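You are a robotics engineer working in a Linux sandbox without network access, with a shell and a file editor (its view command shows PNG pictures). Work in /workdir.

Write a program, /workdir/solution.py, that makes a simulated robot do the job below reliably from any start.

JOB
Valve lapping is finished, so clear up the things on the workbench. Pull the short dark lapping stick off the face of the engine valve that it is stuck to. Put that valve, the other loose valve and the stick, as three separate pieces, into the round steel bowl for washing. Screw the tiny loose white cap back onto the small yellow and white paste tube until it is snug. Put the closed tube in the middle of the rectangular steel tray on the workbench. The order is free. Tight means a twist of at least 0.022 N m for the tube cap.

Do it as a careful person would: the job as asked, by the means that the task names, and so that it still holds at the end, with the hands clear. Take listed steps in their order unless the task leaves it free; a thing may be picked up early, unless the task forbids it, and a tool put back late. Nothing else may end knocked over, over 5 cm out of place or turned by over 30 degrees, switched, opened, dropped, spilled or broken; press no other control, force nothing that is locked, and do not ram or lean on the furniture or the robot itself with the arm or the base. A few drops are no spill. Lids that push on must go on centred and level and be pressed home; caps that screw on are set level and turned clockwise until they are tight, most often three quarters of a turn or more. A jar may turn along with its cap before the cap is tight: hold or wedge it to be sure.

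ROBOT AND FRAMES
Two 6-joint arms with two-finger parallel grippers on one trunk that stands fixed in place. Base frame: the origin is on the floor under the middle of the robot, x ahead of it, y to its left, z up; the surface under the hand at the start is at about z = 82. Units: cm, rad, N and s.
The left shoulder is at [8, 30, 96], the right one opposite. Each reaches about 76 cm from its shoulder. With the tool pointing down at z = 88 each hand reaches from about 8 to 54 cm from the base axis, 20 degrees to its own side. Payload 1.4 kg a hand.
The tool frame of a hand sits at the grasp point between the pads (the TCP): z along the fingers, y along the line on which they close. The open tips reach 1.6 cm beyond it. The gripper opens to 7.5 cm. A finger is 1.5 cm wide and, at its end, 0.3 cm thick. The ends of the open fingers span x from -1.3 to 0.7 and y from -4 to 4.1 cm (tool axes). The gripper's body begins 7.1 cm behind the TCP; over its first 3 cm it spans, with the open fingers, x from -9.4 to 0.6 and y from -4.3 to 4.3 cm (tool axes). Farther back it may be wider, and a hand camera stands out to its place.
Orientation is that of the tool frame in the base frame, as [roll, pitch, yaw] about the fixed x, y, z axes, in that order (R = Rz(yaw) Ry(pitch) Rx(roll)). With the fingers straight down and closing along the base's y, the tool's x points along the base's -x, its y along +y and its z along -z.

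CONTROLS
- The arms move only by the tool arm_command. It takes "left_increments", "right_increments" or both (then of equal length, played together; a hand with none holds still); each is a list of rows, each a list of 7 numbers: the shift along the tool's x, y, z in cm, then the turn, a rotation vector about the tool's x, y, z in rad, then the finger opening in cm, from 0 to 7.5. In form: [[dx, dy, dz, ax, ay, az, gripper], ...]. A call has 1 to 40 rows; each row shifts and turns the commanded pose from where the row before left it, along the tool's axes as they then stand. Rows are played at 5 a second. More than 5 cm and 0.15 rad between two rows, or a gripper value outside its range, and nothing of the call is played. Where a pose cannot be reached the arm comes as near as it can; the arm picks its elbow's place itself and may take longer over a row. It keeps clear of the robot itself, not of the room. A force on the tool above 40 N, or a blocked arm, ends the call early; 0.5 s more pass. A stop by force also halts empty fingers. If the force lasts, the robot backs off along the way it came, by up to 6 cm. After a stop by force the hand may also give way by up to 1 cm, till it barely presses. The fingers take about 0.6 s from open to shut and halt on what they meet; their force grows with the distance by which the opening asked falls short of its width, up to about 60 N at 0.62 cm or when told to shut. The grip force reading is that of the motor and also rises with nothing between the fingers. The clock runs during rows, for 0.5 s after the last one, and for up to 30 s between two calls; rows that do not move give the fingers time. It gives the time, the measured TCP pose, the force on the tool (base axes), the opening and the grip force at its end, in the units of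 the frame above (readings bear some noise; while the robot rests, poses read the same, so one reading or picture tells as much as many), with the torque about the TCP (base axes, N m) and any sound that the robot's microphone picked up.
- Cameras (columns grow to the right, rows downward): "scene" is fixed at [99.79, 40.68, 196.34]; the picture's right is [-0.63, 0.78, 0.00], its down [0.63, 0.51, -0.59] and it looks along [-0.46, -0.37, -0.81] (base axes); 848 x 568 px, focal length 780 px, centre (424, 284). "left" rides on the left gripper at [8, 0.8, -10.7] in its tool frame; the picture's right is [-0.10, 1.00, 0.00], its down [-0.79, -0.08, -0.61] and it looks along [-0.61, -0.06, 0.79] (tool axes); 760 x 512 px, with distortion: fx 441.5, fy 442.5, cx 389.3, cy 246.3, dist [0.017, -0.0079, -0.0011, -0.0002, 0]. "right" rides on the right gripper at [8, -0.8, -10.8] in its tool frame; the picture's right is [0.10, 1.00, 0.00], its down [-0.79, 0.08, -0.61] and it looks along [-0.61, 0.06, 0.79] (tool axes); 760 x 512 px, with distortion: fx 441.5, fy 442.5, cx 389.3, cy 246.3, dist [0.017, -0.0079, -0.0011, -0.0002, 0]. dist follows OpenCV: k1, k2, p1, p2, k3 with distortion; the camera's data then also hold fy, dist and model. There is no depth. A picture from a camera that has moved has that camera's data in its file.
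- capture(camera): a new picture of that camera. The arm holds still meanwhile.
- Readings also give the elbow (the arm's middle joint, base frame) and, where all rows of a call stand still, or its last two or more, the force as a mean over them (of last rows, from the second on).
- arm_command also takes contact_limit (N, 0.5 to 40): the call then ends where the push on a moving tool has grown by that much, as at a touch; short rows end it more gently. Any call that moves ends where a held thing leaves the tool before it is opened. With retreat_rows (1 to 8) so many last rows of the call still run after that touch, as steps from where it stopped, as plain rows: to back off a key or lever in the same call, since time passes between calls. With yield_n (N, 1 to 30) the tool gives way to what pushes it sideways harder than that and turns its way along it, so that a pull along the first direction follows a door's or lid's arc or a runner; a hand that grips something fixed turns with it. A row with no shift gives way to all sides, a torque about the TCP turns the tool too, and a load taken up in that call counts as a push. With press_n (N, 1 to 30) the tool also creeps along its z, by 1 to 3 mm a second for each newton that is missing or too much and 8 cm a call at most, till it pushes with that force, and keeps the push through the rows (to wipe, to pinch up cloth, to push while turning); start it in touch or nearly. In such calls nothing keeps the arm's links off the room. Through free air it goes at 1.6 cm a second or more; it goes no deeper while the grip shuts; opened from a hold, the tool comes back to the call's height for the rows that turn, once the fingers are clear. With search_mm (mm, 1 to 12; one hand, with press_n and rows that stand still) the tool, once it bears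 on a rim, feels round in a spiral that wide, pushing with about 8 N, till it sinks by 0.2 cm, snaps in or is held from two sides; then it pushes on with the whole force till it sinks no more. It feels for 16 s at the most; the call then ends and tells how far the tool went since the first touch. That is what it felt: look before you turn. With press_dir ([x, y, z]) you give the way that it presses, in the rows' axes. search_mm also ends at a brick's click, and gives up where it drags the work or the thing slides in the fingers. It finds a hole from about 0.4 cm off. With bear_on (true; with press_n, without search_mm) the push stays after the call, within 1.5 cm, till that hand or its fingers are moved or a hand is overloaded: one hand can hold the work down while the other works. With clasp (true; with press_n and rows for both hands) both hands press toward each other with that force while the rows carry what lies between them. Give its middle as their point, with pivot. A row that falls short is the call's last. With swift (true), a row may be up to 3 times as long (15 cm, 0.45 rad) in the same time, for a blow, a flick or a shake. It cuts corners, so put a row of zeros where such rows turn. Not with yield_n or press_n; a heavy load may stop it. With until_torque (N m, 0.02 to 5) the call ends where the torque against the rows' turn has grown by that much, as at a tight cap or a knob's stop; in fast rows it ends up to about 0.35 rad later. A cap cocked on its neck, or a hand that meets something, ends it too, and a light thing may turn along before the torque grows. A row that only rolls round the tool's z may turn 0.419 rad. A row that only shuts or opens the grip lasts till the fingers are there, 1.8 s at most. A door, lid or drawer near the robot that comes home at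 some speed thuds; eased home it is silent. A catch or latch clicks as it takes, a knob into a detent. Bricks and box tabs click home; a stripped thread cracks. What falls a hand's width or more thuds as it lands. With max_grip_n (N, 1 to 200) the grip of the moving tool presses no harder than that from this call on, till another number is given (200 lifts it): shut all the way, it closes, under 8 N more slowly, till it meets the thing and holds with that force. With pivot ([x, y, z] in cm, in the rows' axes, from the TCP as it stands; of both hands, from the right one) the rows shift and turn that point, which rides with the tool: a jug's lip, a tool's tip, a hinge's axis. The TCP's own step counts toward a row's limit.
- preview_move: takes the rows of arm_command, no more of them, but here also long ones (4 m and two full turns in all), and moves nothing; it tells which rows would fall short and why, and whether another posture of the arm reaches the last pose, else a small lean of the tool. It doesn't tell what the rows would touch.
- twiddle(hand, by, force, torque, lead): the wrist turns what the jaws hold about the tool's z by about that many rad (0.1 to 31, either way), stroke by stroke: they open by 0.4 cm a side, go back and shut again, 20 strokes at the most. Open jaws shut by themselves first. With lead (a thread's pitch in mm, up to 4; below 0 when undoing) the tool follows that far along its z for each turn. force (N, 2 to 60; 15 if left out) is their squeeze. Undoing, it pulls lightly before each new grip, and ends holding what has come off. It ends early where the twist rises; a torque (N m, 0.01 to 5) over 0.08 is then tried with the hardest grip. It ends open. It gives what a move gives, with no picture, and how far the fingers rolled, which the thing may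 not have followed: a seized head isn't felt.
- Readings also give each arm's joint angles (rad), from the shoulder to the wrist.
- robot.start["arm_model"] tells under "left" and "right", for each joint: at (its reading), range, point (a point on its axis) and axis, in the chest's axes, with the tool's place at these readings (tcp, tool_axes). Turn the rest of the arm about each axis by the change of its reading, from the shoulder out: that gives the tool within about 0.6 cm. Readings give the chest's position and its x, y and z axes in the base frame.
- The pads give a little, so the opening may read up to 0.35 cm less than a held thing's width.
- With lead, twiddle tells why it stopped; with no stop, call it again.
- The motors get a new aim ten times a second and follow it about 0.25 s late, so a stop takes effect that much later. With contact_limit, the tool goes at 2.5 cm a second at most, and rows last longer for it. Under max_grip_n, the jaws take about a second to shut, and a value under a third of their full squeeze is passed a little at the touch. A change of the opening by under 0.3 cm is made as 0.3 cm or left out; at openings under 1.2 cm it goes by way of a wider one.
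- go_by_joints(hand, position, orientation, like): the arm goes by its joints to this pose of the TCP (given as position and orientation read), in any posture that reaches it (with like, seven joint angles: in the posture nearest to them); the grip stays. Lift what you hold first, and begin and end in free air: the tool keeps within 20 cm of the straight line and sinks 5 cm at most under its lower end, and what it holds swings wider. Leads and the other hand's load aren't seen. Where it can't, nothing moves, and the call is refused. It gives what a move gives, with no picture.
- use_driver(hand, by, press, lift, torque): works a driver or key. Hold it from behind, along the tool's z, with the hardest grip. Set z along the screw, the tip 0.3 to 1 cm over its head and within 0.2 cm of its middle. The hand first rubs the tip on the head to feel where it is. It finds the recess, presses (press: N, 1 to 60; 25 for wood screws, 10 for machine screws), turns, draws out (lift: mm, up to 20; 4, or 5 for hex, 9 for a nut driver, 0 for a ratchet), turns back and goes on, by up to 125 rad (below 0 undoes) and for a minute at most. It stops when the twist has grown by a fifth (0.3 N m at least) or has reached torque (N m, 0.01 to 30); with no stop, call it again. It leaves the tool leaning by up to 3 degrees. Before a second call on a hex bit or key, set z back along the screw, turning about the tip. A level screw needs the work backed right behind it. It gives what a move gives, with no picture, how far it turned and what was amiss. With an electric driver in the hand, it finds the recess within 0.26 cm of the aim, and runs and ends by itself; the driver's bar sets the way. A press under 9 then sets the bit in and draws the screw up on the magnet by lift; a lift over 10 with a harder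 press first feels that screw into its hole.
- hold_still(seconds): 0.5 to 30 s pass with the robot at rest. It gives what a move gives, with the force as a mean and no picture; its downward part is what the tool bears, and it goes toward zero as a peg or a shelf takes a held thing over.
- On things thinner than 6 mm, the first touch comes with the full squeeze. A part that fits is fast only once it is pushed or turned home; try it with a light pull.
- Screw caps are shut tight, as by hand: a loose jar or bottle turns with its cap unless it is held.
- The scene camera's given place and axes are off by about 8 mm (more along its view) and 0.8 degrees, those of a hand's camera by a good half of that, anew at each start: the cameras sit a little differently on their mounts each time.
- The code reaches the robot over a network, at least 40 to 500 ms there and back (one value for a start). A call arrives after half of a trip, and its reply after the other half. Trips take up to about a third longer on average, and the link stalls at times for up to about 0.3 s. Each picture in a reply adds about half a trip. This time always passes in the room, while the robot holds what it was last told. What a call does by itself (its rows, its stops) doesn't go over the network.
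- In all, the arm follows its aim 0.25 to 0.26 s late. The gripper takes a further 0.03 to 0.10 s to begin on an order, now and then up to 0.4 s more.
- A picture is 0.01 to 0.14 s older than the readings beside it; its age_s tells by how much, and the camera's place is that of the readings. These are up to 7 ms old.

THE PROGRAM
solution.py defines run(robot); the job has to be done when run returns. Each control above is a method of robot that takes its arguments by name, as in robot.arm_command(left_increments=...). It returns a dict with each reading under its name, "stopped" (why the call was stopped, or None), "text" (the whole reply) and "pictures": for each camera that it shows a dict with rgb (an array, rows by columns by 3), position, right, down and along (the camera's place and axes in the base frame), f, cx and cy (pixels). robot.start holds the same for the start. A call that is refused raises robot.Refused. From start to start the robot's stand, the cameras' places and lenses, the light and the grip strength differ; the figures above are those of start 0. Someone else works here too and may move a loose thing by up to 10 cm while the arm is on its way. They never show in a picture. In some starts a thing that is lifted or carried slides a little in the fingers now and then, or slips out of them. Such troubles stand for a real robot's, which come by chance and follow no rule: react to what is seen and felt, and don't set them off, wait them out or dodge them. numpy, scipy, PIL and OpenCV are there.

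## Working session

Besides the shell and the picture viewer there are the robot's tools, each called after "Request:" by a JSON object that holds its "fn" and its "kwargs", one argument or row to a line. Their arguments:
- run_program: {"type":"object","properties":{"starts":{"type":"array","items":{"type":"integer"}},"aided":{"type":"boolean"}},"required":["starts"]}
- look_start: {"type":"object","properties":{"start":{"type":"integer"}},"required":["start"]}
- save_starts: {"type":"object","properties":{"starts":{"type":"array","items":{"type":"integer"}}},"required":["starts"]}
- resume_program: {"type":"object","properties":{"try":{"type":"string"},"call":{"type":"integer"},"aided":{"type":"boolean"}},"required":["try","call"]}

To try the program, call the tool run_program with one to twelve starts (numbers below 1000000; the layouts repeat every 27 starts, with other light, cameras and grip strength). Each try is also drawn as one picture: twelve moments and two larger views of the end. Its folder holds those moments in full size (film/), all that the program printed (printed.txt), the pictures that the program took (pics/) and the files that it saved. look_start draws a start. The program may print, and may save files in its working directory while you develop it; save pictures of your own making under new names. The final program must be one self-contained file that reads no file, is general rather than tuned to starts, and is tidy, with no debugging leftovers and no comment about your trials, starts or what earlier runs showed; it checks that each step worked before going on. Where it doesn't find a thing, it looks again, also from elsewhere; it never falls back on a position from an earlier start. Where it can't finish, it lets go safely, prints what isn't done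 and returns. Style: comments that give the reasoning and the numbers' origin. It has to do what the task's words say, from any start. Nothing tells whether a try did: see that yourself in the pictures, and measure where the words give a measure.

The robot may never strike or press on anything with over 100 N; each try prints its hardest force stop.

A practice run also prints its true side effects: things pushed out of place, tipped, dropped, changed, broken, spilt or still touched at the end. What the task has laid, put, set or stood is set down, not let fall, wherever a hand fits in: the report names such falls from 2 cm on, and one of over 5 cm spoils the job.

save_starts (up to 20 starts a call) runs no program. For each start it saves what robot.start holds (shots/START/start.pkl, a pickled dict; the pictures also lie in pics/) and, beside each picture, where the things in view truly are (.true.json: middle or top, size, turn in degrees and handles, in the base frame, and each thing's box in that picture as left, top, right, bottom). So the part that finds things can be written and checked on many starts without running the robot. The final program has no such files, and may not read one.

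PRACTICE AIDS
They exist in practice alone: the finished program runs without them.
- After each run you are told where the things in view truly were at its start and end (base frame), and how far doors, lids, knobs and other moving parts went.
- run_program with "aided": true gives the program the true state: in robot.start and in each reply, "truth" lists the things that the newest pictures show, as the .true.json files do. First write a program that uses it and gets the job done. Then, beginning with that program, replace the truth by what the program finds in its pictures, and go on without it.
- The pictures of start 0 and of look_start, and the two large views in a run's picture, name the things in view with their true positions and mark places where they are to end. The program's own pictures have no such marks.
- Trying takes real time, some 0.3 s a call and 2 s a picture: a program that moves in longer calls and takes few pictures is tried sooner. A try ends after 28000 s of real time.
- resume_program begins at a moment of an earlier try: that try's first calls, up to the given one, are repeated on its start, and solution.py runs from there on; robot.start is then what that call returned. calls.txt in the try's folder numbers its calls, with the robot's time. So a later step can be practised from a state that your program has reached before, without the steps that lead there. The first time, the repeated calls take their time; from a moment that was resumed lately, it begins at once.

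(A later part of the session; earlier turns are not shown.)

```bash
cd /workdir; cat dev/trace_run.py | head -80; cut -c1-170 runs/029_start18/log.txt | sed -n 1,400p | grep -n -i -E "cap|setback|recover" | head -80
```

```text
"dev wrapper: records replies, logs steps to log.txt; replay=(run folder, n calls) replays those first"
import pickle,time,functools,traceback,numpy as np,cv2,os,sys
np.set_printoptions(precision=2,suppress=True,linewidth=200)
class Rec:
    def __init__(s,robot,old=None,n=0):
        s.robot=robot; s.Refused=robot.Refused if robot else RuntimeError; s.calls=[]; s.n=n; s.now=0
        s.start,s.old=pickle.load(open(old+'/rec.pkl','rb')) if old else (robot.start,[])
    job=None
    def keep(s):
        j=s.job; nm=lambda x:None if x is None else x.name
        s.__dict__.setdefault('states',{})[len(s.calls)]=j and dict(flags=(j.apart,j.capped,j.link.sounds,{k.name:[x.name for x in v] for k,v in j.stowed.items()},[x.name for x in j.unchecked]),known={k.name:T for k,T in j.known.items()},arms=[{k:(nm(v) if k=='load' else np.copy(v) if isinstance(v,np.ndarray) else v) for k,v in vars(a).items() if k!='link'} for a in j.arms])
    def __getattr__(s,n):
        def g(**k):
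            i=len(s.calls); s.keep()
            if i<s.n:
                if i>=len(s.old): raise SystemExit('end of record')
                if s.old[i][0]!=n or set(s.old[i][1])!=set(k): raise SystemExit(f'replay differs at call {i+1}: {n} {list(k)} vs {s.old[i][0]} {list(s.old[i][1])}')
                r=s.old[i][2]
            else: r=getattr(s.robot,n)(**k)
            s.calls.append((n,k,r)); s.now=r.get('time',s.now); s.hook(n,k,r); return r
        return g
def short(a):
    if hasattr(a,'side'): return a.side
    if hasattr(a,'name'): return a.name
    if isinstance(a,np.ndarray) and a.shape==(4,4): return 'T%s x%s'%(a[:3,3],a[:3,0])
    if isinstance(a,np.ndarray): return str(a) if a.size<8 else '..'
    if isinstance(a,(float,np.floating)): return '%.2f'%a
    if isinstance(a,(tuple,list)): return '('+', '.join(short(b) for b in a)+')' if len(a)<4 else '..'
    if isinstance(a,(int,bool,str,np.bool_,type(None))): return str(a)
    return '.'
def instrument(G,rec,out):
    def log(*a): print('%3d %5.0fs'%(len(rec.calls),rec.now),*a,file=out,flush=True)
    def hook(n,k,r):
        if r.get('stopped'): log('   STOP',r['stopped'])
        for a,b in r.items():
            if 'reach' in a or a=='heard': log('   !',a,b)
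    rec.hook=hook; G['LOG']=log
    def traced(f,name,before,args=True):
        @functools.wraps(f)
        def g(*a,**k):
            txt=' '.join(x for x in (short(b) for b in a) if x not in('.','..')) if args else ''
            if before: log(name,txt)
            n=len(rec.calls); t=time.process_time()
            try: r=f(*a,**k)
            except G['Setback'] as e:
                if not getattr(e,'told',0): log('  SETBACK in',name,e); e.told=1
                raise
            if not before: log('  ',name,txt,'->',short(r),'(%d calls %.1fs)'%(len(rec.calls)-n,time.process_time()-t))
            return r
        return g
    J,A=G['Job'],G['Arm']; init=J.__init__
    def init2(j,robot): init(j,robot); rec.job=j
    J.__init__=init2
    for n,f in list(vars(J).items()):
        if callable(f) and not n.startswith('_') and n not in('other','besides','choose','notice','free_spots','still_holds','over_nozzle','go','park','grasp_for','put_for','vessel_pose','measure','move_cap','shut_on','attempt','note_release','free_hand','measure_loads','cap_depth'): setattr(J,n,traced(f,n,True))
    for n in('calibrate_mount','calibrate_arms'): G[n]=traced(G[n],n,False,False)
    def after(o,n,fmt):
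        f=getattr(o,n) if not isinstance(o,dict) else o[n]
        def g(*a,**k):
            c=len(rec.calls); r=f(*a,**k); log('  ',n,fmt(r,*a,**k),'[%d]'%(len(rec.calls)-c)); return r
        o.__setitem__(n,g) if isinstance(o,dict) else setattr(o,n,g)
    inv,turn_of=G['inv'],G['turn_of']
    after(G,'search',lambda r,sh,*a,**k:'%s %s %.2f'%(sh.name,None if r[0] is None else G['place_of'](sh,r[0]),r[1]))
    after(A,'settle',lambda r,arm,goal,*a,**k:'%s %s miss %s %s q %s'%(arm.side,goal[:3,3],(arm.tool-goal)[:3,3],np.degrees(turn_of(arm.tool@inv(goal))).round(1),arm.q))
    so=J.shut_on
    def so2(job,arm,sh,T): so(job,arm,sh,T); log('   holds',sh.name,arm.grip[:3,3],arm.grip[:3,0],'tip z %.2f'%G['apply'](arm.tool,G['hand_hull'](arm.width))[:,2].min())
    J.shut_on=so2
    after(A,'fingers',lambda r,arm,*a,**k:'%s w %.2f'%(arm.side,arm.width))
    def tq(job):
        r=job.link.reply; T=job.left.tool; return 'F %s Tz %.3f'%(np.array(r['left_wrist_force'])@T[:3,:3],np.array(r['left_ft_torque'])@T[:3,2])
    after(J,'move_cap',lambda r,job,a,b:'%.0f>%.0f h %.2f at %s %s'%(np.degrees(a[0]),np.degrees(b[0]),b[1],(inv(job.right.tool@job.right.grip)@job.left.tool@(job.left.grip if job.left.load else job.CAP_GRIP))[:3,3],tq(job)))
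    after(G,'on_floor',lambda r,sh,ve,at,v:'%s %s %.2f'%(sh.name,np.r_[G['middle_of'](sh,r[0])-at[:3,3],G['heading_of'](r[0])],r[1]))
    si=J.seen_in; of=G['on_floor']; last=[]
    def of2(*a): last[:]=a; return of(*a)
    G['on_floor']=of2
    def si2(job,ve,sh):
        r=si(job,ve,sh)
        if last: log('   (negative test)'); of(G['FREED_VALVE'] if ve.name=='bowl' else sh,*last[1:])
        return r
    J.seen_in=si2
10: 26    58s    search cap [39.81  5.81  0.  ] 0.93 [0]
50: 71   169s    measure stick in left [-2.73 -0.06  1.98] x[-0.97 -0.02  0.24] fit 0.63 | freed valve in right [ 2.59  0.02 -0.06] x[-0.99  0.01  0.1 ] fit 0.75 | cap on tu
91:108   256s take left cap
92:110   275s    search cap [39.64  5.88  0.  ] 0.92 [0]
95:116   284s    holds cap [0.09 0.   1.8 ] [ 0.  0. -1.] tip z 82.19
102:128   317s start_cap 
104:131   318s    measure cap in left [0.16 0.07 2.25] x[ 0.04 -0.01 -1.  ] fit 0.83 | tube in right [1.43 0.18 1.02] x[ 1.    0.01 -0.05] fit 0.66 | cap on tube [1.15 0.08 0
106:135   322s    measure cap in left [0.11 0.05 2.28] x[ 0.04 -0.   -1.  ] fit 0.83 | tube in right [1.32 0.2  1.11] x[ 1.    0.01 -0.05] fit 0.65 | cap on tube [0.59 0.01 0
107:136   327s    move_cap -175>-125 h 0.60 at [ 0.75 -0.    0.14] F [-4.13 -2.97  0.13] Tz 0.011 [1]
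110:141   332s   SETBACK in start_cap the left arm stopped (stopped in row 4 (left hand): the held thing left the tool; the commanded pose is now the measured one)
111:142   334s recover 
113:142   334s take left cap
114:145   342s    search cap [ 35.83 -38.73   0.  ] 0.39 [0]
115:145   342s find cap
117:147   344s    search cap [ 35.49 -37.34   0.  ] 0.48 [0]
119:149   347s    search cap [ 36.01 -35.97   0.  ] 0.69 [0]
121:152   353s    search cap [ 41.45 -36.62   0.  ] 0.55 [0]
122:152   353s bring_within_reach left cap
123:152   353s take right cap True
128:165   372s    search cap [ 38.03 -35.58   0.  ] 0.42 [0]
129:165   372s find cap
131:167   375s    search cap [ 37.77 -34.21   0.  ] 0.51 [0]
133:169   378s    search cap [ 38.23 -35.45   0.  ] 0.50 [0]
135:171   381s    search cap [ 38.05 -35.4    0.  ] 0.54 [0]
137:173   384s    search cap [75.1  15.95  0.  ] 0.48 [0]
139:176   393s    search cap [73.23 12.86  0.  ] 0.60 [0]
140:176   393s   SETBACK in take the right hand gets no hold of the cap
141:176   393s recover 
143:176   393s take left cap
144:176   393s bring_within_reach left cap
145:176   393s find cap
147:178   397s    search cap [73.03 13.08  0.  ] 0.51 [0]
149:180   405s    search cap [75.69 11.9   0.  ] 0.53 [0]
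151:182   412s    search cap [73.81 13.52  0.  ] 0.46 [0]
153:184   421s    search cap [75.13 12.33  0.  ] 0.68 [0]
155:186   429s    search cap [73.86 13.45  0.  ] 0.56 [0]
156:186   429s bring_within_reach left cap
157:186   429s find cap
159:188   432s    search cap [72.91 13.33  0.  ] 0.53 [0]
161:190   440s    search cap [75.67 11.85  0.  ] 0.53 [0]
163:192   448s    search cap [73.01 13.44  0.  ] 0.44 [0]
165:194   456s    search cap [75.22 12.31  0.  ] 0.58 [0]
167:196   464s    search cap [73.91 13.5   0.  ] 0.56 [0]
168:196   464s bring_within_reach left cap
169:196   464s find cap
171:198   467s    search cap [73.37 13.57  0.  ] 0.60 [0]
172:198   467s bring_within_reach left cap
173:198   467s find cap
175:200   470s    search cap [73.14 13.37  0.  ] 0.52 [0]
177:202   478s    search cap [75.91 11.49  0.  ] 0.45 [0]
179:204   485s    search cap [73.82 13.56  0.  ] 0.43 [0]
181:206   493s    search cap [75.08 12.31  0.  ] 0.64 [0]
183:208   501s    search cap [73.85 13.55  0.  ] 0.52 [0]
185:210   508s    search cap [69.97 28.48  0.  ] 0.23 [0]
187:213   515s    search cap [73.73  5.34  0.  ] 0.10 [0]
189:216   522s    search cap [ 34.78 -10.92   0.  ] 0.72 [0]
191:219   529s    search cap [ 34.5  -10.27   0.  ] 0.53 [0]
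193:222   534s    search cap [73.85 25.98  0.  ] 0.02 [0]
195:225   540s    search cap [75.3  15.39  0.  ] 0.52 [0]
197:228   550s    search cap [72.89 12.81  0.  ] 0.49 [0]
199:230   558s    search cap [ 34.73 -10.79   0.  ] 0.75 [0]
201:233   565s    search cap [ 34.55 -10.29   0.  ] 0.54 [0]
203:236   570s    search cap [ 73.41 -39.58   0.  ] 0.31 [0]
205:239   575s    search cap [72.88  2.48  0.  ] 0.37 [0]
207:241   579s    search cap [ 34.82 -10.08   0.  ] 0.55 [0]
209:243   582s    search cap [ 34.69 -10.45   0.  ] 0.55 [0]
211:245   586s    search cap [72.24  6.98  0.  ] 0.44 [0]
213:247   589s    search cap [34.88 -9.97  0.  ] 0.63 [0]
215:249   592s    search cap [ 34.55 -10.31   0.  ] 0.53 [0]
216:249   592s   SETBACK in find the cap is nowhere to be seen
223:259   617s tighten_cap 
225:262   618s    measure tube in right [2.02 0.13 0.54] x[ 1.   -0.   -0.06] fit 0.73 | cap in right [1.75 0.14 0.69] x[ 1.    0.02 -0.05] fit 0.80 | cap on tube [-0.27 -0.0
226:262   618s turn_cap 0.27
227:263   623s    move_cap -175>-125 h 1.20 at [ 1.19  0.02 -0.04] F [3.29 2.37 0.41] Tz 0.076 [1]
230:265   626s    holds cap [-0.08  0.    1.36] [ 0.    0.01 -1.  ] tip z 94.31
231:266   631s    move_cap -125>-260 h -0.57 at [-0.67 -0.07 -0.17] F [0.92 3.89 1.09] Tz -0.041 [1]
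233:268   634s    move_cap -260>-260 h 1.20 at [ 1.11 -0.03 -0.11] F [-0.74 -0.47  2.87] Tz -0.063 [1]
234:269   637s    move_cap -260>-175 h 1.20 at [ 0.92 -0.08 -0.17] F [ 4.24 -0.88  0.48] Tz 0.044 [1]
235:271   637s    measure tube in right [2.06 0.2  0.43] x[ 1.   -0.   -0.07] fit 0.67 | cap in right [1.71 0.21 0.58] x[ 1.   -0.   -0.06] fit 0.87 | cap on tube [-0.36 -0.0
236:271   637s turn_cap 0.36
```

View /workdir/runs/029_start18/film.png

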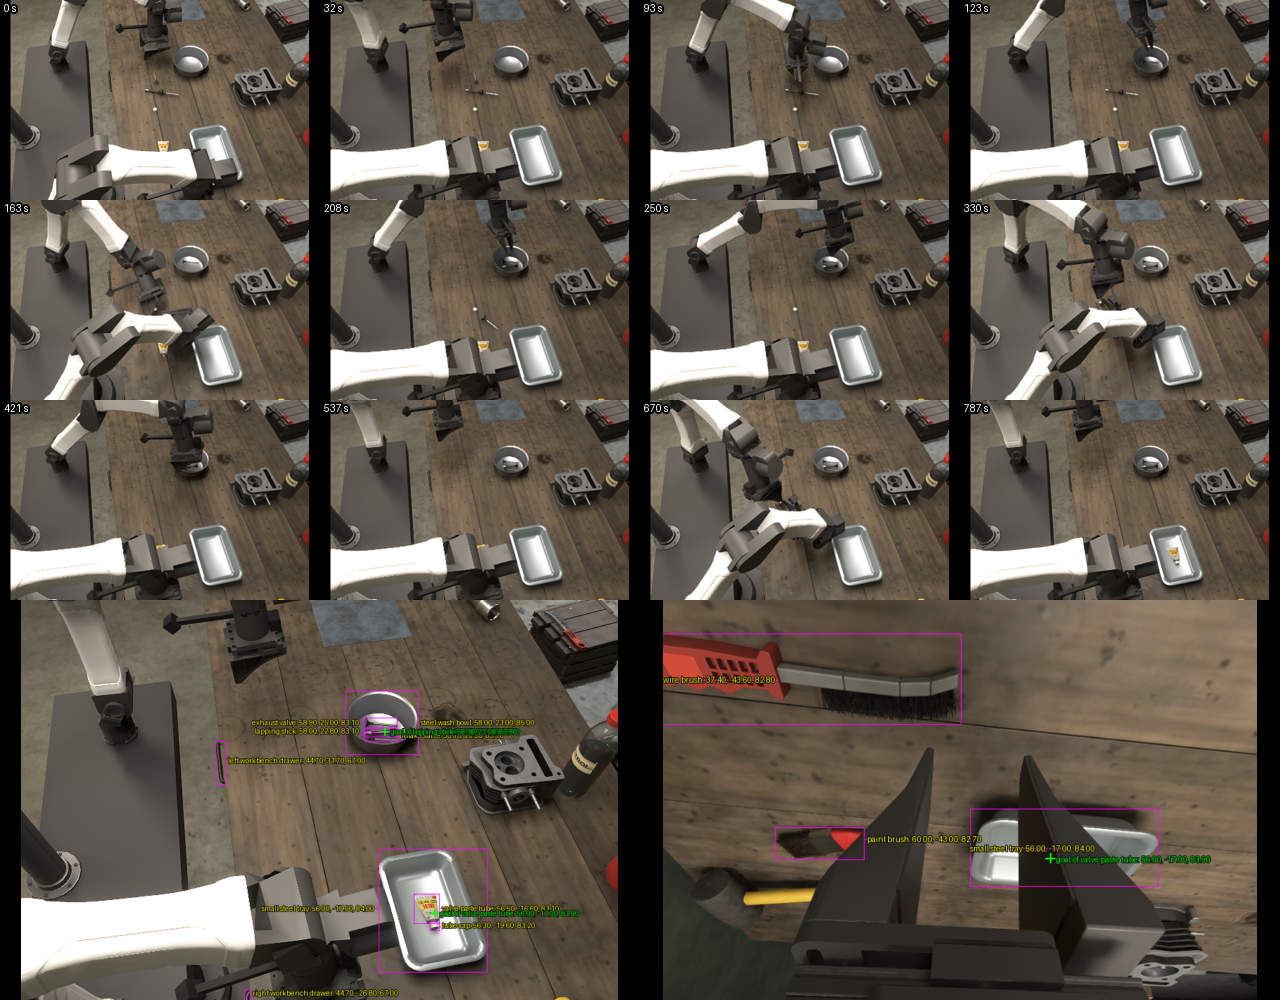

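```bash
cd /workdir; sed -n 91,128p runs/029_start18/log.txt | cut -c1-260; echo ...; sed -n 214,226p runs/029_start18/log.txt | cut -c1-260; echo; grep -n -B6 -A14 SETBACK runs/029_start31/log.txt | cut -c1-220
```

```text
108   256s take left cap
110   275s    search cap [39.64  5.88  0.  ] 0.92 [0]
113   279s    settle left [39.64  5.88 86.18] miss [-0.05 -0.02 -0.08] [-0.   0.2 -0.1] q [ 0.65  0.81  1.16  1.13  1.55 -0.04] [3]
116   284s    fingers left w 1.40 [1]
116   284s    holds cap [0.09 0.   1.8 ] [ 0.  0. -1.] tip z 82.19
117   285s take right tube
120   293s    search tube [40.37 -9.22 -1.72] 0.80 [0]
121   298s    settle right [ 40.02 -11.59  86.18] miss [0.07 0.03 0.07] [ 0.1 -0.2 -0. ] q [ 0.55  0.63  1.48  1.07  1.56 -0.84] [1]
124   303s    fingers right w 2.58 [1]
124   303s    holds tube [1.87 0.   0.74] [ 1.    0.   -0.05] tip z 82.18
127   314s    settle right [34.71  1.79 94.06] miss [-0.1   0.01 -0.18] [-0.2 -0.2  0.2] q [0.4  0.76 1.54 1.08 0.39 1.34] [1]
128   317s start_cap 
129   318s    settle left [33.45  3.84 98.25] miss [ 0.12 -0.05 -0.11] [ 0.2 -0.  -0. ] q [ 0.76  0.27  1.5   0.99  1.45 -0.24] [1]
131   318s    measure cap in left [0.16 0.07 2.25] x[ 0.04 -0.01 -1.  ] fit 0.83 | tube in right [1.43 0.18 1.02] x[ 1.    0.01 -0.05] fit 0.66 | cap on tube [1.15 0.08 0.21] tilt 2.9 e [0.03 0.01 0.03] [2]
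133   322s    settle left [33.72  3.79 97.58] miss [ 0.07 -0.02  0.08] [ 0.4 -0.3  0.1] q [ 0.76  0.33  1.44  1.04  1.45 -0.26] [2]
135   322s    measure cap in left [0.11 0.05 2.28] x[ 0.04 -0.   -1.  ] fit 0.83 | tube in right [1.32 0.2  1.11] x[ 1.    0.01 -0.05] fit 0.65 | cap on tube [0.59 0.01 0.1 ] tilt 0.4 e [ 0.1  -0.04  0.15] [2]
136   327s    move_cap -175>-125 h 0.60 at [ 0.75 -0.    0.14] F [-4.13 -2.97  0.13] Tz 0.011 [1]
140   330s    settle left [33.92  3.89 97.34] miss [0.05 0.04 0.03] [-0.1 -0.  -0. ] q [0.64 0.3  1.52 0.99 1.37 0.49] [4]
141   332s    STOP stopped in row 4 (left hand): the held thing left the tool; the commanded pose is now the measured one
141   332s   SETBACK in start_cap the left arm stopped (stopped in row 4 (left hand): the held thing left the tool; the commanded pose is now the measured one)
142   334s recover 
142   334s close_tube 
142   334s take left cap
145   342s    search cap [ 35.83 -38.73   0.  ] 0.39 [0]
145   342s find cap
145   342s look_at [33.46  4.43 82.42] 23
147   344s    search cap [ 35.49 -37.34   0.  ] 0.48 [0]
147   344s look_at [33.46  4.43 82.  ] 32
149   347s    search cap [ 36.01 -35.97   0.  ] 0.69 [0]
149   347s look_at [ 36.01 -35.97  82.42] 23
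152   353s    search cap [ 41.45 -36.62   0.  ] 0.55 [0]
152   353s bring_within_reach left cap
152   353s take right cap True
152   353s lay_on_bench right -10
153   358s set_down right T[ 36.23 -10.17  84.33] x[-1.  0.  0.] 4.50
159   364s    settle right [ 36.23 -10.17  85.33] miss [-0.11 -0.19 -0.17] [-0.6  0.1  0. ] q [0.49 0.59 1.6  1.   1.55 0.52] [6]
161   366s    fingers right w 3.67 [1]
165   372s    search cap [ 38.03 -35.58   0.  ] 0.42 [0]
...
247   589s look_at [34.88 -9.97 82.42] 23
249   592s    search cap [ 34.55 -10.31   0.  ] 0.53 [0]
249   592s   SETBACK in find the cap is nowhere to be seen
249   592s take right tube
251   596s    search tube [ 39.06 -10.5    3.12] 0.61 [0]
252   601s    settle right [ 36.66 -10.44  86.18] miss [-0.04  0.12  0.01] [-0.3 -0.1  0.3] q [0.48 0.58 1.56 1.04 1.55 0.53] [1]
255   606s    fingers right w 2.65 [1]
255   606s    holds tube [1.85 0.   0.73] [ 1.   -0.01 -0.05] tip z 82.15
258   613s    settle right [34.68  1.8  94.07] miss [-0.16 -0.04 -0.28] [-0.8 -0.2  0.2] q [0.4  0.76 1.54 1.08 0.39 1.36] [1]
259   617s tighten_cap 
260   618s    settle left [33.35  3.86 97.95] miss [-0.05  0.02 -0.26] [ 0.2  0.2 -0.1] q [ 0.76  0.26  1.54  0.96  1.44 -0.24] [1]
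262   618s    measure tube in right [2.02 0.13 0.54] x[ 1.   -0.   -0.06] fit 0.73 | cap in right [1.75 0.14 0.69] x[ 1.    0.02 -0.05] fit 0.80 | cap on tube [-0.27 -0.01 -0.14] tilt 1.2 e [ 0.06  0.04 -0.16] [2]
262   618s turn_cap 0.27

30- 45   140s    search stick with its valve [53.8   8.96 -0.46] 0.82 [0]
31- 46   146s    settle left [46.89 12.41 86.31] miss [-0.06 -0.03  0.01] [ 0.  -0.1  0.2] q [ 0.39  0.59  1.54  0.72  1.56 -0.07] [1]
32- 49   150s    fingers left w 0.68 [1]
33- 49   150s    holds stick with its valve [-3.   0.   1.9] [-0.97  0.01  0.25] tip z 82.24
34- 50   152s present_valve 
35- 51   154s    STOP stopped in row 6 (left hand): the held thing left the tool; the commanded pose is now the measured one
36: 51   154s   SETBACK in present_valve the left arm stopped (stopped in row 6 (left hand): the held thing left the tool; the commanded pose is now the measured one)
37- 51   154s recover 
38- 51   154s separate 
39- 51   154s take left stick with its valve
40- 53   156s    search stick with its valve [52.72  7.56 -0.41] 0.64 [0]
41- 55   160s    search stick with its valve [52.79  7.64 -0.41] 0.87 [0]
42- 56   165s    settle left [45.72 10.74 86.31] miss [ 0.19 -0.02  0.04] [-0.2 -0.3 -0.2] q [0.44 0.58 1.56 0.72 1.59 0.01] [1]
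43- 59   170s    fingers left w 0.68 [1]
44- 59   170s    holds stick with its valve [-2.86  0.    1.8 ] [-0.97  0.    0.25] tip z 82.19
45- 60   172s present_valve 
46- 62   176s    settle left [35.77  0.77 87.15] miss [0.13 0.02 0.01] [0.2 0.  0.2] q [ 0.48  0.34  2.23 -0.12  1.02  0.82] [1]
47- 62   176s stem_grip 6
48- 63   180s pull_off 
49- 63   180s stem_grip 2.50
50- 65   182s    settle right [41.46 -2.02 88.17] miss [ 0.07 -0.02  0.19] [ 0.  -0.  -0.3] q [0.39 0.64 1.65 0.44 0.74 0.49] [2]
--
107-124   318s take right tube
108-127   328s    search tube [ 45.63 -10.93  -1.77] 0.78 [0]
109-130   335s    settle right [ 45.16 -13.28  86.18] miss [0.18 0.   0.08] [ 0.3 -0.3 -0. ] q [ 0.51  0.79  1.2   1.15  1.55 -0.94] [3]
110-133   340s    fingers right w 2.75 [1]
111-133   340s    holds tube [1.91 0.   0.84] [ 1.    0.01 -0.05] tip z 82.27
112-135   345s    STOP stopped in row 10 (right hand): the held thing left the tool; the commanded pose is now the measured one
113:135   345s   SETBACK in close_tube the right arm stopped (stopped in row 10 (right hand): the held thing left the tool; the commanded pose is now the measured one)
114-135   345s recover 
115-135   345s close_tube 
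116-135   345s take left cap
117-135   345s take right tube
118-137   347s    search tube [43.1  -7.88 -1.98] 0.55 [0]
119-137   347s find tube
120-137   347s look_at [41.53 -8.64 82.59] 23
121-139   352s    search tube [43.15 -8.03 -1.99] 0.80 [0]
122-141   358s    search tube [43.14 -7.89 -1.98] 0.77 [0]
123-142   363s    settle right [ 42.18 -10.09  86.18] miss [-0.09 -0.06  0.1 ] [ 0.1 -0.1  0.3] q [ 0.59  0.77  1.23  1.14  1.55 -0.65] [1]
124-145   368s find tube
125-145   368s look_at [42.7  -8.9  82.59] 23
126-147   371s    search tube [43.15 -8.02 -1.99] 0.79 [0]
127-149   377s    search tube [43.14 -7.82 -1.98] 0.77 [0]
```

```bash
cd /workdir; cat dev/calls.py dev/pics.py dev/exp.py dev/held.py dev/ed.py; python3 dev/calls.py runs/029_start18 112 144 "tube cap" "valve paste tube" | cut -c1-250
```

```text
"python3 dev/calls.py RUN first last: readings"
import sys,pickle,numpy as np
np.set_printoptions(precision=2,suppress=True,linewidth=200)
st,c=pickle.load(open(sys.argv[1]+'/rec.pkl','rb'))
for i in range(int(sys.argv[2])-1,min(len(c),int(sys.argv[3]))):
    n,k,r=c[i]
    if n=='capture': print(i+1,'pic',k['camera'],[(t['name'],t['centre'],t.get('tilt')) for t in r.get('truth',[]) if any(w in t['name'] for w in sys.argv[4:])]); continue
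    if n!='arm_command': print(i+1,n,r['time'],r['left_width'],r['left_grasp_force'],r['stopped']); continue
    h='left' if 'left_increments' in k else 'right'; rows=np.array(k[h+'_increments'])
    print(i+1,r['time'],h[0],len(rows),rows[:,:3].sum(0),np.degrees(rows[:,3:6].sum(0)).round(1),'->',r[h+'_position'],r[h+'_orientation'],'F',r[h+'_wrist_force'],'w',r[h+'_width'],r[h+'_grasp_force'],r.get('heard',''),r['stopped'] or '')
"python3 dev/pics.py RUN first last [cols scale]: montage of the pictures of calls first..last"
import sys,pickle; sys.path.insert(0,'/workdir/dev'); from mont import mont
st,c=pickle.load(open(sys.argv[1]+'/rec.pkl','rb')); a,b=int(sys.argv[2]),int(sys.argv[3])
P=[(i+1,k['camera'],r['pictures'][k['camera']]['rgb']) for i,(n,k,r) in enumerate(c) if n=='capture' and a<=i+1<=b]
mont([p[2] for p in P],'/workdir/dev/o.png',int(sys.argv[4]) if len(sys.argv)>4 else 3,float(sys.argv[5]) if len(sys.argv)>5 else .6,[f'{p[0]} {p[1]}' for p in P])
import sys,pickle,traceback; sys.path.insert(0,'/workdir/dev')
import prog,trace_run; from prog import *
SHAPES={s.name:s for s in vars(prog).values() if isinstance(s,(Rod,Vessel))}
def restore(job,run,n):
    st=pickle.load(open(f'/workdir/runs/{run}/states.pkl','rb'))[n]; job.known={SHAPES[k]:T for k,T in st['known'].items()}
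    if 'flags' in st: job.apart,job.capped,job.link.sounds,sw,un=st['flags']; job.stowed={SHAPES[k]:[SHAPES[x] for x in v] for k,v in sw.items()}; job.unchecked={SHAPES[x] for x in un}
    for a,d in zip(job.arms,st['arms']): vars(a).update(d); a.load=SHAPES.get(d['load'])
def offline(run,n,live=None):
    "a Job in the state before call n+1 of a run; its robot replays the record, or is live"
    rec=trace_run.Rec(live,f'/workdir/runs/{run}',n if live else 10**6); rec.calls=list(rec.old[:n]); rec.hook=lambda *a:None
    job=Job(rec); rec.job=job; restore(job,run,n); job.link.reply=[r for c,k,r in rec.calls if c!='capture'][-1]
    return job,rec
def resume(run,n,f):
    def go(robot):
        job,rec=offline(run,n,robot); out=open('log.txt','w'); trace_run.instrument(vars(prog),rec,out)
        try: f(job)
        except Exception: print(traceback.format_exc().splitlines()[-1]); print(traceback.format_exc(),file=out)
        finally: pickle.dump((rec.start,rec.calls),open('rec.pkl','wb')); rec.keep(); pickle.dump(rec.states,open('states.pkl','wb')); out.close()
    return go
import sys; sys.path.insert(0,'/workdir/dev')
from exp import *
from zoom import zoom
from mont import mont
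def state(run,n):
    "job before call n+1 where calls n+1,n+2 are captures; returns job, views (with rgb)"
    job,rec=offline(run,n); views=[]
    for c,k,r in rec.old[n:n+2]:
        if c!='capture': break
        arm=job.left if k['camera']=='left' else job.right; v=View(r['pictures'][arm.side],arm,arm.q,arm.width); v.rgb=r['pictures'][arm.side]['rgb']; v.truth=r.get('truth'); views.append(v)
    return job,views
def overlay(v,things,hands=None,half=110,s=2,gain=1.3,at=None):
    pts=[]
    for sh,T in things:
        P=apply(T,sh.outline(apply(inv(T),v.camera[:3,3])))[:,0]; k=visible(P,v,things,hands or []); pts.append(v.project(P[k]))
    c=(np.vstack(pts).mean(0) if at is None else v.project(at)).astype(int); x0=np.clip(c[0]-half,0,760-2*half); y0=np.clip(c[1]-half,0,512-2*half)
    return zoom(v.rgb,x0,y0,x0+2*half,y0+2*half,s,gain,0,pts)
if __name__=='__main__':
    ims=[]; import time
    for run,n in eval(sys.argv[1]):
        job,views=state(run,n); t=time.time()
        things=[(a.load,a.tool@a.grip) for a in job.arms if a.load]
        P,f,e=fit_outlines(things,[in_hand(a.tool) for a in job.arms if a.load],views,[k for k,a in enumerate(job.arms) if a.load]); D=inv(P[-1])@P[0]
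        print(run,n,f,'e',e,'rel',D[:3,3],'tilt %.1f'%np.degrees(np.arccos(min(1,D[0,0]))),[((inv(pose(e*k)@a.tool)@T)[:3,3],(inv(a.tool)@T)[:3,0]) for k,(a,T) in enumerate(zip(job.arms,P))],'%.1fs'%(time.time()-t))
        ims+=[overlay(v,[(s,pose(-e*k)@T) for (s,_),T in zip(things,P)],[(pose(e*(j-k))@a.tool,a.width) for j,a in enumerate(job.arms)],100,2) for k,v in enumerate(views)]
    mont(ims,'/workdir/dev/o.png',4)
A,B,C,D=['/workdir/src/%s.py'%n for n in('a_core','b_things','c_motion','d_job')]
def sub(path,a,b):
    s=open(path).read(); assert s.count(a)==1,(path,a,s.count(a)); open(path,'w').write(s.replace(a,b))
def span(path,a,b,new):
    "replace from marker a up to (not including) marker b; b=None: to the end"
    s=open(path).read(); assert s.count(a)==1,(a,s.count(a)); i=s.index(a); j=len(s) if b is None else s.index(b,i+1); open(path,'w').write(s[:i]+new+s[j:])
112 278.3 l 1 [-0.09  0.32 -0.52] [-0.1 -0.7 -0.1] -> [40.02, 3.96, 86.3] [-3.124, 0.052, 2.45] F [3.6, -3.0, 0.3] w 3.16 0.1  
113 279.1 l 1 [ 0.18 -0.14  0.1 ] [-0.   0.4 -0.4] -> [39.78, 4.11, 86.03] [-3.122, 0.042, 2.45] F [3.7, -1.9, 0.7] w 3.16 0.1  
114 280.8 l 5 [0.17 0.04 2.99] [-0.2  0.6 -0. ] -> [39.82, 4.01, 83.78] [-3.124, 0.044, 2.455] F [0.4, 0.3, 1.0] w 3.16 0.1  
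115 pic left [('valve paste tube', [40.0, -11.1, 82.9], 87), ('tube cap', [40.0, 5.0, 82.4], 0)]
116 284.0 l 2 [0. 0. 0.] [0. 0. 0.] -> [39.82, 4.01, 83.73] [-3.124, 0.042, 2.456] F [-2.1, 1.6, 1.3] w 1.4 12.4  
117 285.4 l 4 [-0.51 -0.1  -3.82] [ 0.2 -1.3  0.1] -> [39.78, 4.16, 86.06] [-3.122, 0.031, 2.457] F [0.4, -0.2, -2.0] w 1.4 12.7  
118 288.8 l 13 [11.2  23.5   0.22] [ -2.5  -0.2 -35.3] -> [39.13, 29.21, 85.53] [-3.136, 0.035, 3.065] F [3.8, -0.3, 0.4] w 1.4 12.1  
119 293.4 r 20 [-18.18   7.92   9.84] [ -5.8   7.  -79.9] -> [39.95, -12.66, 89.49] [3.103, -0.012, -1.747] F [-0.9, -1.7, 0.4] w 4.58 0.0  
120 pic right [('valve paste tube', [40.0, -11.1, 82.9], 87), ('tube cap', [38.9, 29.1, 84.4], 0)]
121 298.2 r 3 [0.63 0.03 3.85] [-0.1  1.1  0.5] -> [39.83, -12.82, 86.01] [3.105, -0.014, -1.749] F [0.3, -0.8, 1.3] w 4.58 0.1  
122 300.0 r 5 [-0.15  0.03  2.42] [-0.3 -0.2 -0.2] -> [39.72, -12.83, 83.62] [3.103, -0.016, -1.749] F [0.5, 0.4, 1.0] w 4.58 0.0  
123 pic right [('valve paste tube', [40.0, -11.1, 82.9], 87), ('tube cap', [38.9, 29.1, 84.4], 0)]
124 303.4 r 2 [0. 0. 0.] [0. 0. 0.] -> [39.68, -12.84, 83.55] [3.102, -0.018, -1.749] F [-0.7, -0.6, 1.4] w 2.58 17.0  
125 304.9 r 4 [-0.14 -0.1  -3.69] [ 1.  -0.9  0. ] -> [39.62, -12.9, 85.8] [3.096, -0.021, -1.749] F [-0.2, -0.7, -1.1] w 2.58 17.1  
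126 312.9 r 37 [ 0.83 20.17  0.1 ] [-53.8  18.  140.8] -> [35.29, 0.86, 94.06] [-3.035, -1.192, 1.962] F [-1.5, 0.1, 1.9] w 2.48 16.8  
127 313.8 r 1 [ 0.87  0.32 -0.15] [-0.6 -0.2 -2.5] -> [35.47, 1.05, 94.13] [-3.072, -1.196, 1.993] F [-0.1, -0.4, -2.2] w 2.48 17.4  
128 317.4 l 15 [-11.08 -27.65 -12.96] [ 13.6 -19.   54.2] -> [33.0, 3.06, 101.11] [-3.114, 0.395, 2.117] F [0.2, 2.1, -3.8] w 1.39 12.4  
129 318.5 l 2 [0.48 0.27 3.88] [-0.4  1.5 -0.6] -> [33.68, 2.16, 98.52] [-3.121, 0.398, 2.115] F [0.1, 0.7, 1.7] w 1.39 12.1  
130 pic left [('valve paste tube', [34.8, 1.5, 91.9], 20), ('tube cap', [34.0, 2.7, 96.3], 20)]
131 pic right [('valve paste tube', [34.8, 1.5, 91.9], 20), ('tube cap', [34.0, 2.7, 96.3], 20)]
132 321.4 l 1 [-0.02  0.26  0.37] [1.9 2.4 0.8] -> [33.68, 2.19, 97.68] [-3.093, 0.347, 2.108] F [-5.8, 4.4, -3.1] w 1.39 11.4  
133 322.2 l 1 [-0.5   0.09 -0.62] [-1.2 -1.5  0.6] -> [33.91, 2.11, 97.98] [-3.11, 0.352, 2.101] F [-0.6, 0.7, -1.4] w 1.39 11.9  
134 pic left [('valve paste tube', [34.8, 1.5, 91.9], 20), ('tube cap', [34.2, 2.6, 95.8], 18)]
135 pic right [('valve paste tube', [34.8, 1.5, 91.9], 20), ('tube cap', [34.2, 2.6, 95.8], 18)]
136 326.8 l 9 [ 0.56  0.21 -0.1 ] [  2.5  -0.5 -50.6] -> [33.96, 2.52, 98.1] [-2.808, 0.201, 2.992] F [3.7, -3.2, 1.4] w 1.36 9.8  
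137 327.6 l 1 [0.17 0.25 1.11] [-1.2  0.8  0.2] -> [33.96, 2.29, 97.75] [-2.81, 0.202, 2.99] F [2.4, -1.1, 1.9] w 1.36 9.1  
138 328.5 l 1 [-0.01  0.2  -0.45] [ 0.1 -0.1 -0.2] -> [34.09, 2.42, 97.75] [-2.812, 0.202, 2.995] F [1.8, 0.2, 0.4] w 1.36 9.7  
139 329.3 l 1 [ 0.11 -0.23  0.  ] [0.4 0.  0.4] -> [33.99, 2.36, 97.74] [-2.81, 0.201, 2.993] F [2.8, -1.0, 2.0] w 1.36 9.5  
140 330.2 l 1 [-0.03  0.27  0.08] [-0.5  0.1 -0.2] -> [34.02, 2.52, 97.66] [-2.812, 0.199, 2.993] F [-0.1, -1.5, 1.5] w 1.36 9.5  
141 332.0 l 5 [ 0.01 -0.1   1.88] [-0.3  0.2 -0.1] -> [33.96, 2.26, 97.08] [-2.81, 0.197, 2.997] F [0.3, 0.1, 0.3] w 0.07 0.0  stopped in row 4 (left hand): the held thing left the tool; the commanded pose is now the measured one
142 333.7 l 5 [-0.21 -0.12 -4.58] [ 0.4 -0.4  0.2] -> [33.44, 3.6, 100.67] [-2.808, 0.194, 2.993] F [0.6, -0.8, -2.1] w 0.07 0.0  
143 339.1 r 23 [-13.39 -26.1   -9.41] [ 31.8 -50.9 -65.5] -> [35.52, -31.31, 86.23] [-3.121, -0.031, 3.114] F [1.8, 0.2, -1.8] w 2.47 17.1  
144 342.0 l 11 [ 1.42  1.38 11.8 ] [-13.6  15.7  36.7] -> [33.52, 2.94, 89.55] [-3.122, 0.033, 2.326] F [-4.3, 3.7, -0.4] w 3.17 0.1  
```

```bash
cd /workdir; sed -n 124,150p runs/029_start31/log.txt | cut -c1-220; echo; grep -h "left the tool" runs/02[1-9]_*/log.txt -B3 -H | grep -v SETBACK | cut -c1-170; echo; cat runs/02[489]_*/log.txt | grep "search cap" | awk '{print $(NF-1)}' | sort -n | uniq -c | tr '\n' ';'
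```

```text
145   368s find tube
145   368s look_at [42.7  -8.9  82.59] 23
147   371s    search tube [43.15 -8.02 -1.99] 0.79 [0]
149   377s    search tube [43.14 -7.82 -1.98] 0.77 [0]
150   382s    settle right [ 42.18 -10.01  86.18] miss [-0.07 -0.01 -0.03] [ 0.  -0.   0.3] q [ 0.59  0.78  1.23  1.14  1.55 -0.66] [1]
153   388s    fingers right w 2.73 [1]
153   388s    holds tube [1.97 0.   0.83] [ 1.    0.   -0.05] tip z 82.26
156   398s    settle right [34.77  1.68 94.01] miss [-0.16 -0.04 -0.14] [-0.6 -0.4  0.3] q [0.46 0.76 1.54 1.06 0.39 1.28] [1]
157   402s start_cap 
161   406s    settle left [33.25  3.93 98.8 ] miss [-0.1  -0.01 -0.12] [-0.1  0.3 -0.2] q [ 0.73  0.24  1.54  1.07  1.48 -0.22] [4]
163   406s    measure cap in left [0.24 0.02 2.12] x[ 0.04 -0.01 -1.  ] fit 0.87 | tube in right [ 1.86 -0.01  1.21] x[ 1.    0.02 -0.04] fit 0.62 | cap on tube [1.51 0.22 0.24] tilt 2.7 e [0.09 0.04 0.01] [2]
166   411s    settle left [33.48  3.91 97.76] miss [-0.17  0.01 -0.07] [ 0.1  0.3 -0.2] q [ 0.72  0.29  1.51  1.09  1.45 -0.26] [3]
168   411s    measure cap in left [ 0.29 -0.01  2.09] x[ 0.02  0.01 -1.  ] fit 0.88 | tube in right [ 1.91 -0.03  1.15] x[ 1.    0.02 -0.04] fit 0.68 | cap on tube [ 0.56  0.19 -0.13] tilt 1.9 e [ 0.06  0.11 -0.03] [2]
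169   416s    move_cap -175>-125 h 0.60 at [ 0.72 -0.12  0.18] F [-7.32 -4.22  0.22] Tz 0.097 [1]
175   421s    settle left [33.67  4.02 97.43] miss [-0.01  0.03 -0.04] [0.  0.1 0.1] q [0.61 0.27 1.57 1.05 1.42 0.51] [6]
176   423s    move_cap -125>-125 h -1.10 at [-0.27  0.09  0.12] F [ 0.38  0.73 -3.49] Tz -0.042 [1]
177   428s    move_cap -125>-260 h -0.90 at [-0.38 -0.22  0.39] F [ 1.05  5.26 -0.56] Tz -0.061 [1]
178   430s    move_cap -260>-260 h 0.90 at [-0.24 -0.26  0.11] F [ 0.07 -0.11  5.49] Tz -0.057 [1]
180   432s    fingers left w 2.79 [1]
181   434s    move_cap -260>-260 h 1.20 at [1.4  0.07 0.08] F [-0.42 -1.26  2.57] Tz -0.033 [1]
182   438s    move_cap -260>-175 h 1.20 at [ 1.25  0.13 -0.13] F [-2.79 -0.12 -0.51] Tz 0.023 [1]
182   438s tighten_cap 
183   439s    settle left [33.27  4.31 98.12] miss [ 0.06 -0.06  0.01] [-0.2 -0.3 -0.1] q [ 0.71  0.26  1.53  1.08  1.46 -0.26] [1]
185   439s    measure tube in right [1.92 0.02 1.2 ] x[ 1.    0.04 -0.04] fit 0.67 | cap in right [1.64 0.02 1.24] x[ 1.    0.03 -0.01] fit 0.75 | cap on tube [-0.29 -0.01 -0.03] tilt 1.4 e [0.17 0.28 0.  ] [2]
185   439s turn_cap 0.29
186   443s    move_cap -175>-125 h 1.20 at [ 1.34 -0.07  0.16] F [-3.84 -2.11  0.21] Tz 0.016 [1]
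188   445s    settle left [33.66  4.1  96.73] miss [-0.03 -0.06  0.03] [-0.1  0.  -0.2] q [0.6  0.28 1.59 1.03 1.4  0.5 ] [2]

runs/022_start11/log.txt-172   419s    settle left [33.98  3.82 96.34] miss [-0.07 -0.01  0.09] [-0.  -0.1 -0.1] q [0.63 0.25 1.62 0.85 1.36 0.52] [3]
runs/022_start11/log.txt-173   421s    fingers left w 1.43 [1]
runs/022_start11/log.txt-173   421s    holds cap [-0.07  0.    1.83] [-0. -0. -1.] tip z 94.49
runs/022_start11/log.txt:174   425s    STOP stopped in row 17 (left hand): the held thing left the tool; the commanded pose is now the measured one
--
runs/022_start8/log.txt- 49   136s    fingers left w 0.67 [1]
runs/022_start8/log.txt- 49   136s    holds stick with its valve [-3.03  0.    1.8 ] [-0.97  0.    0.25] tip z 82.15
runs/022_start8/log.txt- 50   137s present_valve 
runs/022_start8/log.txt: 51   140s    STOP stopped in row 9 (left hand): the held thing left the tool; the commanded pose is now the measured one
--
runs/024_start13/log.txt-169   416s    settle left [33.94  3.23 96.07] miss [-0.03  0.    0.15] [ 0.  -0.4 -0.1] q [0.63 0.28 1.6  0.97 1.46 0.61] [1]
runs/024_start13/log.txt-170   419s    fingers left w 1.40 [1]
runs/024_start13/log.txt-170   419s    holds cap [-0.03  0.    1.92] [-0. -0. -1.] tip z 94.30
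runs/024_start13/log.txt:171   424s    STOP stopped in row 21 (left hand): the held thing left the tool; the commanded pose is now the measured one
--
runs/024_start13/log.txt-189   454s    settle left [33.93  3.37 95.99] miss [-0.03  0.09  0.07] [-0.   0.   0.1] q [0.61 0.29 1.61 0.97 1.41 0.58] [2]
runs/024_start13/log.txt-190   456s    fingers left w 1.40 [1]
runs/024_start13/log.txt-190   456s    holds cap [-0.06  0.    1.94] [ 0.  0. -1.] tip z 94.22
runs/024_start13/log.txt:191   461s    STOP stopped in row 21 (left hand): the held thing left the tool; the commanded pose is now the measured one
--
runs/024_start14/log.txt-137   323s    settle right [36.7  -3.17 86.18] miss [ 0.03  0.13 -0.03] [ 0.1 -0.1  0.1] q [0.62 0.76 1.27 1.17 1.55 0.67] [1]
runs/024_start14/log.txt-140   328s    fingers right w 2.69 [1]
runs/024_start14/log.txt-140   328s    holds tube [1.93 0.   0.86] [ 1.   -0.   -0.05] tip z 82.30
runs/024_start14/log.txt:142   331s    STOP stopped in row 1 (right hand): the held thing left the tool; the commanded pose is now the measured one
--
runs/024_start14/log.txt-202   444s    settle left [33.98  3.75 96.51] miss [-0.03  0.11 -0.04] [-0.1 -0.   0.2] q [0.66 0.21 1.69 0.81 1.42 0.56] [1]
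runs/024_start14/log.txt-203   446s    fingers left w 1.39 [1]
runs/024_start14/log.txt-203   446s    holds cap [-0.2   0.    1.54] [ 0.01 -0.01 -1.  ] tip z 94.37
runs/024_start14/log.txt:204   452s    STOP stopped in row 21 (left hand): the held thing left the tool; the commanded pose is now the measured one
--
runs/028_start17/log.txt-166   444s    settle left [34.15  3.73 96.92] miss [ 0.03 -0.   -0.13] [-0.1  0.1 -0. ] q [0.6  0.23 1.66 0.9  1.37 0.61] [1]
runs/028_start17/log.txt-167   446s    fingers left w 1.43 [1]
runs/028_start17/log.txt-167   446s    holds cap [-0.06  0.    1.51] [ 0.01 -0.   -1.  ] tip z 94.73
runs/028_start17/log.txt:168   452s    STOP stopped in row 20 (left hand): the held thing left the tool; the commanded pose is now the measured one
--
runs/028_start20/log.txt-193   444s    settle left [33.94  4.6  96.18] miss [ 0.03  0.01 -0.02] [ 0.3 -0.2  0.2] q [0.53 0.17 1.78 0.73 1.24 0.51] [3]
runs/028_start20/log.txt-194   446s    fingers left w 1.43 [1]
runs/028_start20/log.txt-194   446s    holds cap [0.08 0.   1.74] [-0.01 -0.   -1.  ] tip z 94.22
runs/028_start20/log.txt:195   452s    STOP stopped in row 21 (left hand): the held thing left the tool; the commanded pose is now the measured one
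--
runs/028_start24/log.txt-111   308s    settle right [ 43.93 -12.43  86.18] miss [ 0.21 -0.01  0.1 ] [ 0.2 -0.3 -0.3] q [ 0.5   0.75  1.26  1.11  1.55 -0.84] [1]
runs/028_start24/log.txt-114   314s    fingers right w 2.72 [1]
runs/028_start24/log.txt-114   314s    holds tube [1.88 0.   0.72] [ 1.    0.   -0.05] tip z 82.15
runs/028_start24/log.txt:116   321s    STOP stopped in row 20 (right hand): the held thing left the tool; the commanded pose is now the measured one
--
runs/028_start28/log.txt-186   476s    settle left [34.31  3.61 96.44] miss [ 0.   -0.1   0.01] [-0.1 -0.2 -0. ] q [0.67 0.22 1.67 0.75 1.42 0.58] [7]
runs/028_start28/log.txt-187   479s    fingers left w 1.40 [1]
runs/028_start28/log.txt-187   479s    holds cap [0.01 0.   1.76] [-0. -0. -1.] tip z 94.52
runs/028_start28/log.txt:188   486s    STOP stopped in row 21 (left hand): the held thing left the tool; the commanded pose is now the measured one
--
runs/028_start28/log.txt-197   502s    settle left [34.47  3.67 96.18] miss [ 0.05 -0.04 -0.15] [ 0.1  0.1 -0.1] q [0.66 0.22 1.69 0.72 1.4  0.57] [3]
runs/028_start28/log.txt-198   504s    fingers left w 1.43 [1]
runs/028_start28/log.txt-198   504s    holds cap [0.26 0.   1.72] [-0.01 -0.01 -1.  ] tip z 94.27
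runs/028_start28/log.txt:199   510s    STOP stopped in row 21 (left hand): the held thing left the tool; the commanded pose is now the measured one
--
runs/029_start18/log.txt-135   322s    measure cap in left [0.11 0.05 2.28] x[ 0.04 -0.   -1.  ] fit 0.83 | tube in right [1.32 0.2  1.11] x[ 1.    0.01 -0.05] fit 0.65 |
runs/029_start18/log.txt-136   327s    move_cap -175>-125 h 0.60 at [ 0.75 -0.    0.14] F [-4.13 -2.97  0.13] Tz 0.011 [1]
runs/029_start18/log.txt-140   330s    settle left [33.92  3.89 97.34] miss [0.05 0.04 0.03] [-0.1 -0.  -0. ] q [0.64 0.3  1.52 0.99 1.37 0.49] [4]
runs/029_start18/log.txt:141   332s    STOP stopped in row 4 (left hand): the held thing left the tool; the commanded pose is now the measured one
--
runs/029_start22/log.txt-188   416s    settle left [33.98  3.46 96.8 ] miss [ 0.04 -0.07 -0.04] [-0.  -0.1 -0.2] q [0.64 0.26 1.6  0.9  1.46 0.59] [3]
runs/029_start22/log.txt-189   418s    fingers left w 1.40 [1]
runs/029_start22/log.txt-189   418s    holds cap [0.06 0.   1.82] [-0. -0. -1.] tip z 94.96
runs/029_start22/log.txt:190   425s    STOP stopped in row 21 (left hand): the held thing left the tool; the commanded pose is now the measured one
--
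runs/029_start31/log.txt- 49   150s    fingers left w 0.68 [1]
runs/029_start31/log.txt- 49   150s    holds stick with its valve [-3.   0.   1.9] [-0.97  0.01  0.25] tip z 82.24
runs/029_start31/log.txt- 50   152s present_valve 
runs/029_start31/log.txt: 51   154s    STOP stopped in row 6 (left hand): the held thing left the tool; the commanded pose is now the measured one
--
runs/029_start31/log.txt-130   335s    settle right [ 45.16 -13.28  86.18] miss [0.18 0.   0.08] [ 0.3 -0.3 -0. ] q [ 0.51  0.79  1.2   1.15  1.55 -0.94] [3]
runs/029_start31/log.txt-133   340s    fingers right w 2.75 [1]
runs/029_start31/log.txt-133   340s    holds tube [1.91 0.   0.84] [ 1.    0.01 -0.05] tip z 82.27
runs/029_start31/log.txt:135   345s    STOP stopped in row 10 (right hand): the held thing left the tool; the commanded pose is now the measured one

      1 0.02;      1 0.10;      1 0.23;      1 0.31;      1 0.37;      1 0.39;      1 0.42;      1 0.43;      2 0.44;      1 0.45;      1 0.46;      2 0.48;      1 0.49;      1 0.50;      2 0.51;      3 0.52;      5 0.53;      2 0.54;      3 0.55;      2 0.56;      1 0.58;      2 0.60;      1 0.63;      1 0.64;      1 0.68;      1 0.69;      1 0.72;      2 0.75;      1 0.76;      1 0.78;      1 0.79;      3 0.83;      1 0.84;      3 0.85;      2 0.86;      1 0.87;      1 0.88;      3 0.89;      2 0.90;      7 0.91;      3 0.92;      8 0.93;      4 0.94;      1 0.95;      3 0.96;
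```

```bash
cd /workdir; python3 dev/pics.py runs/029_start31 137 152 3 0.55
```

```text
(no output)
```

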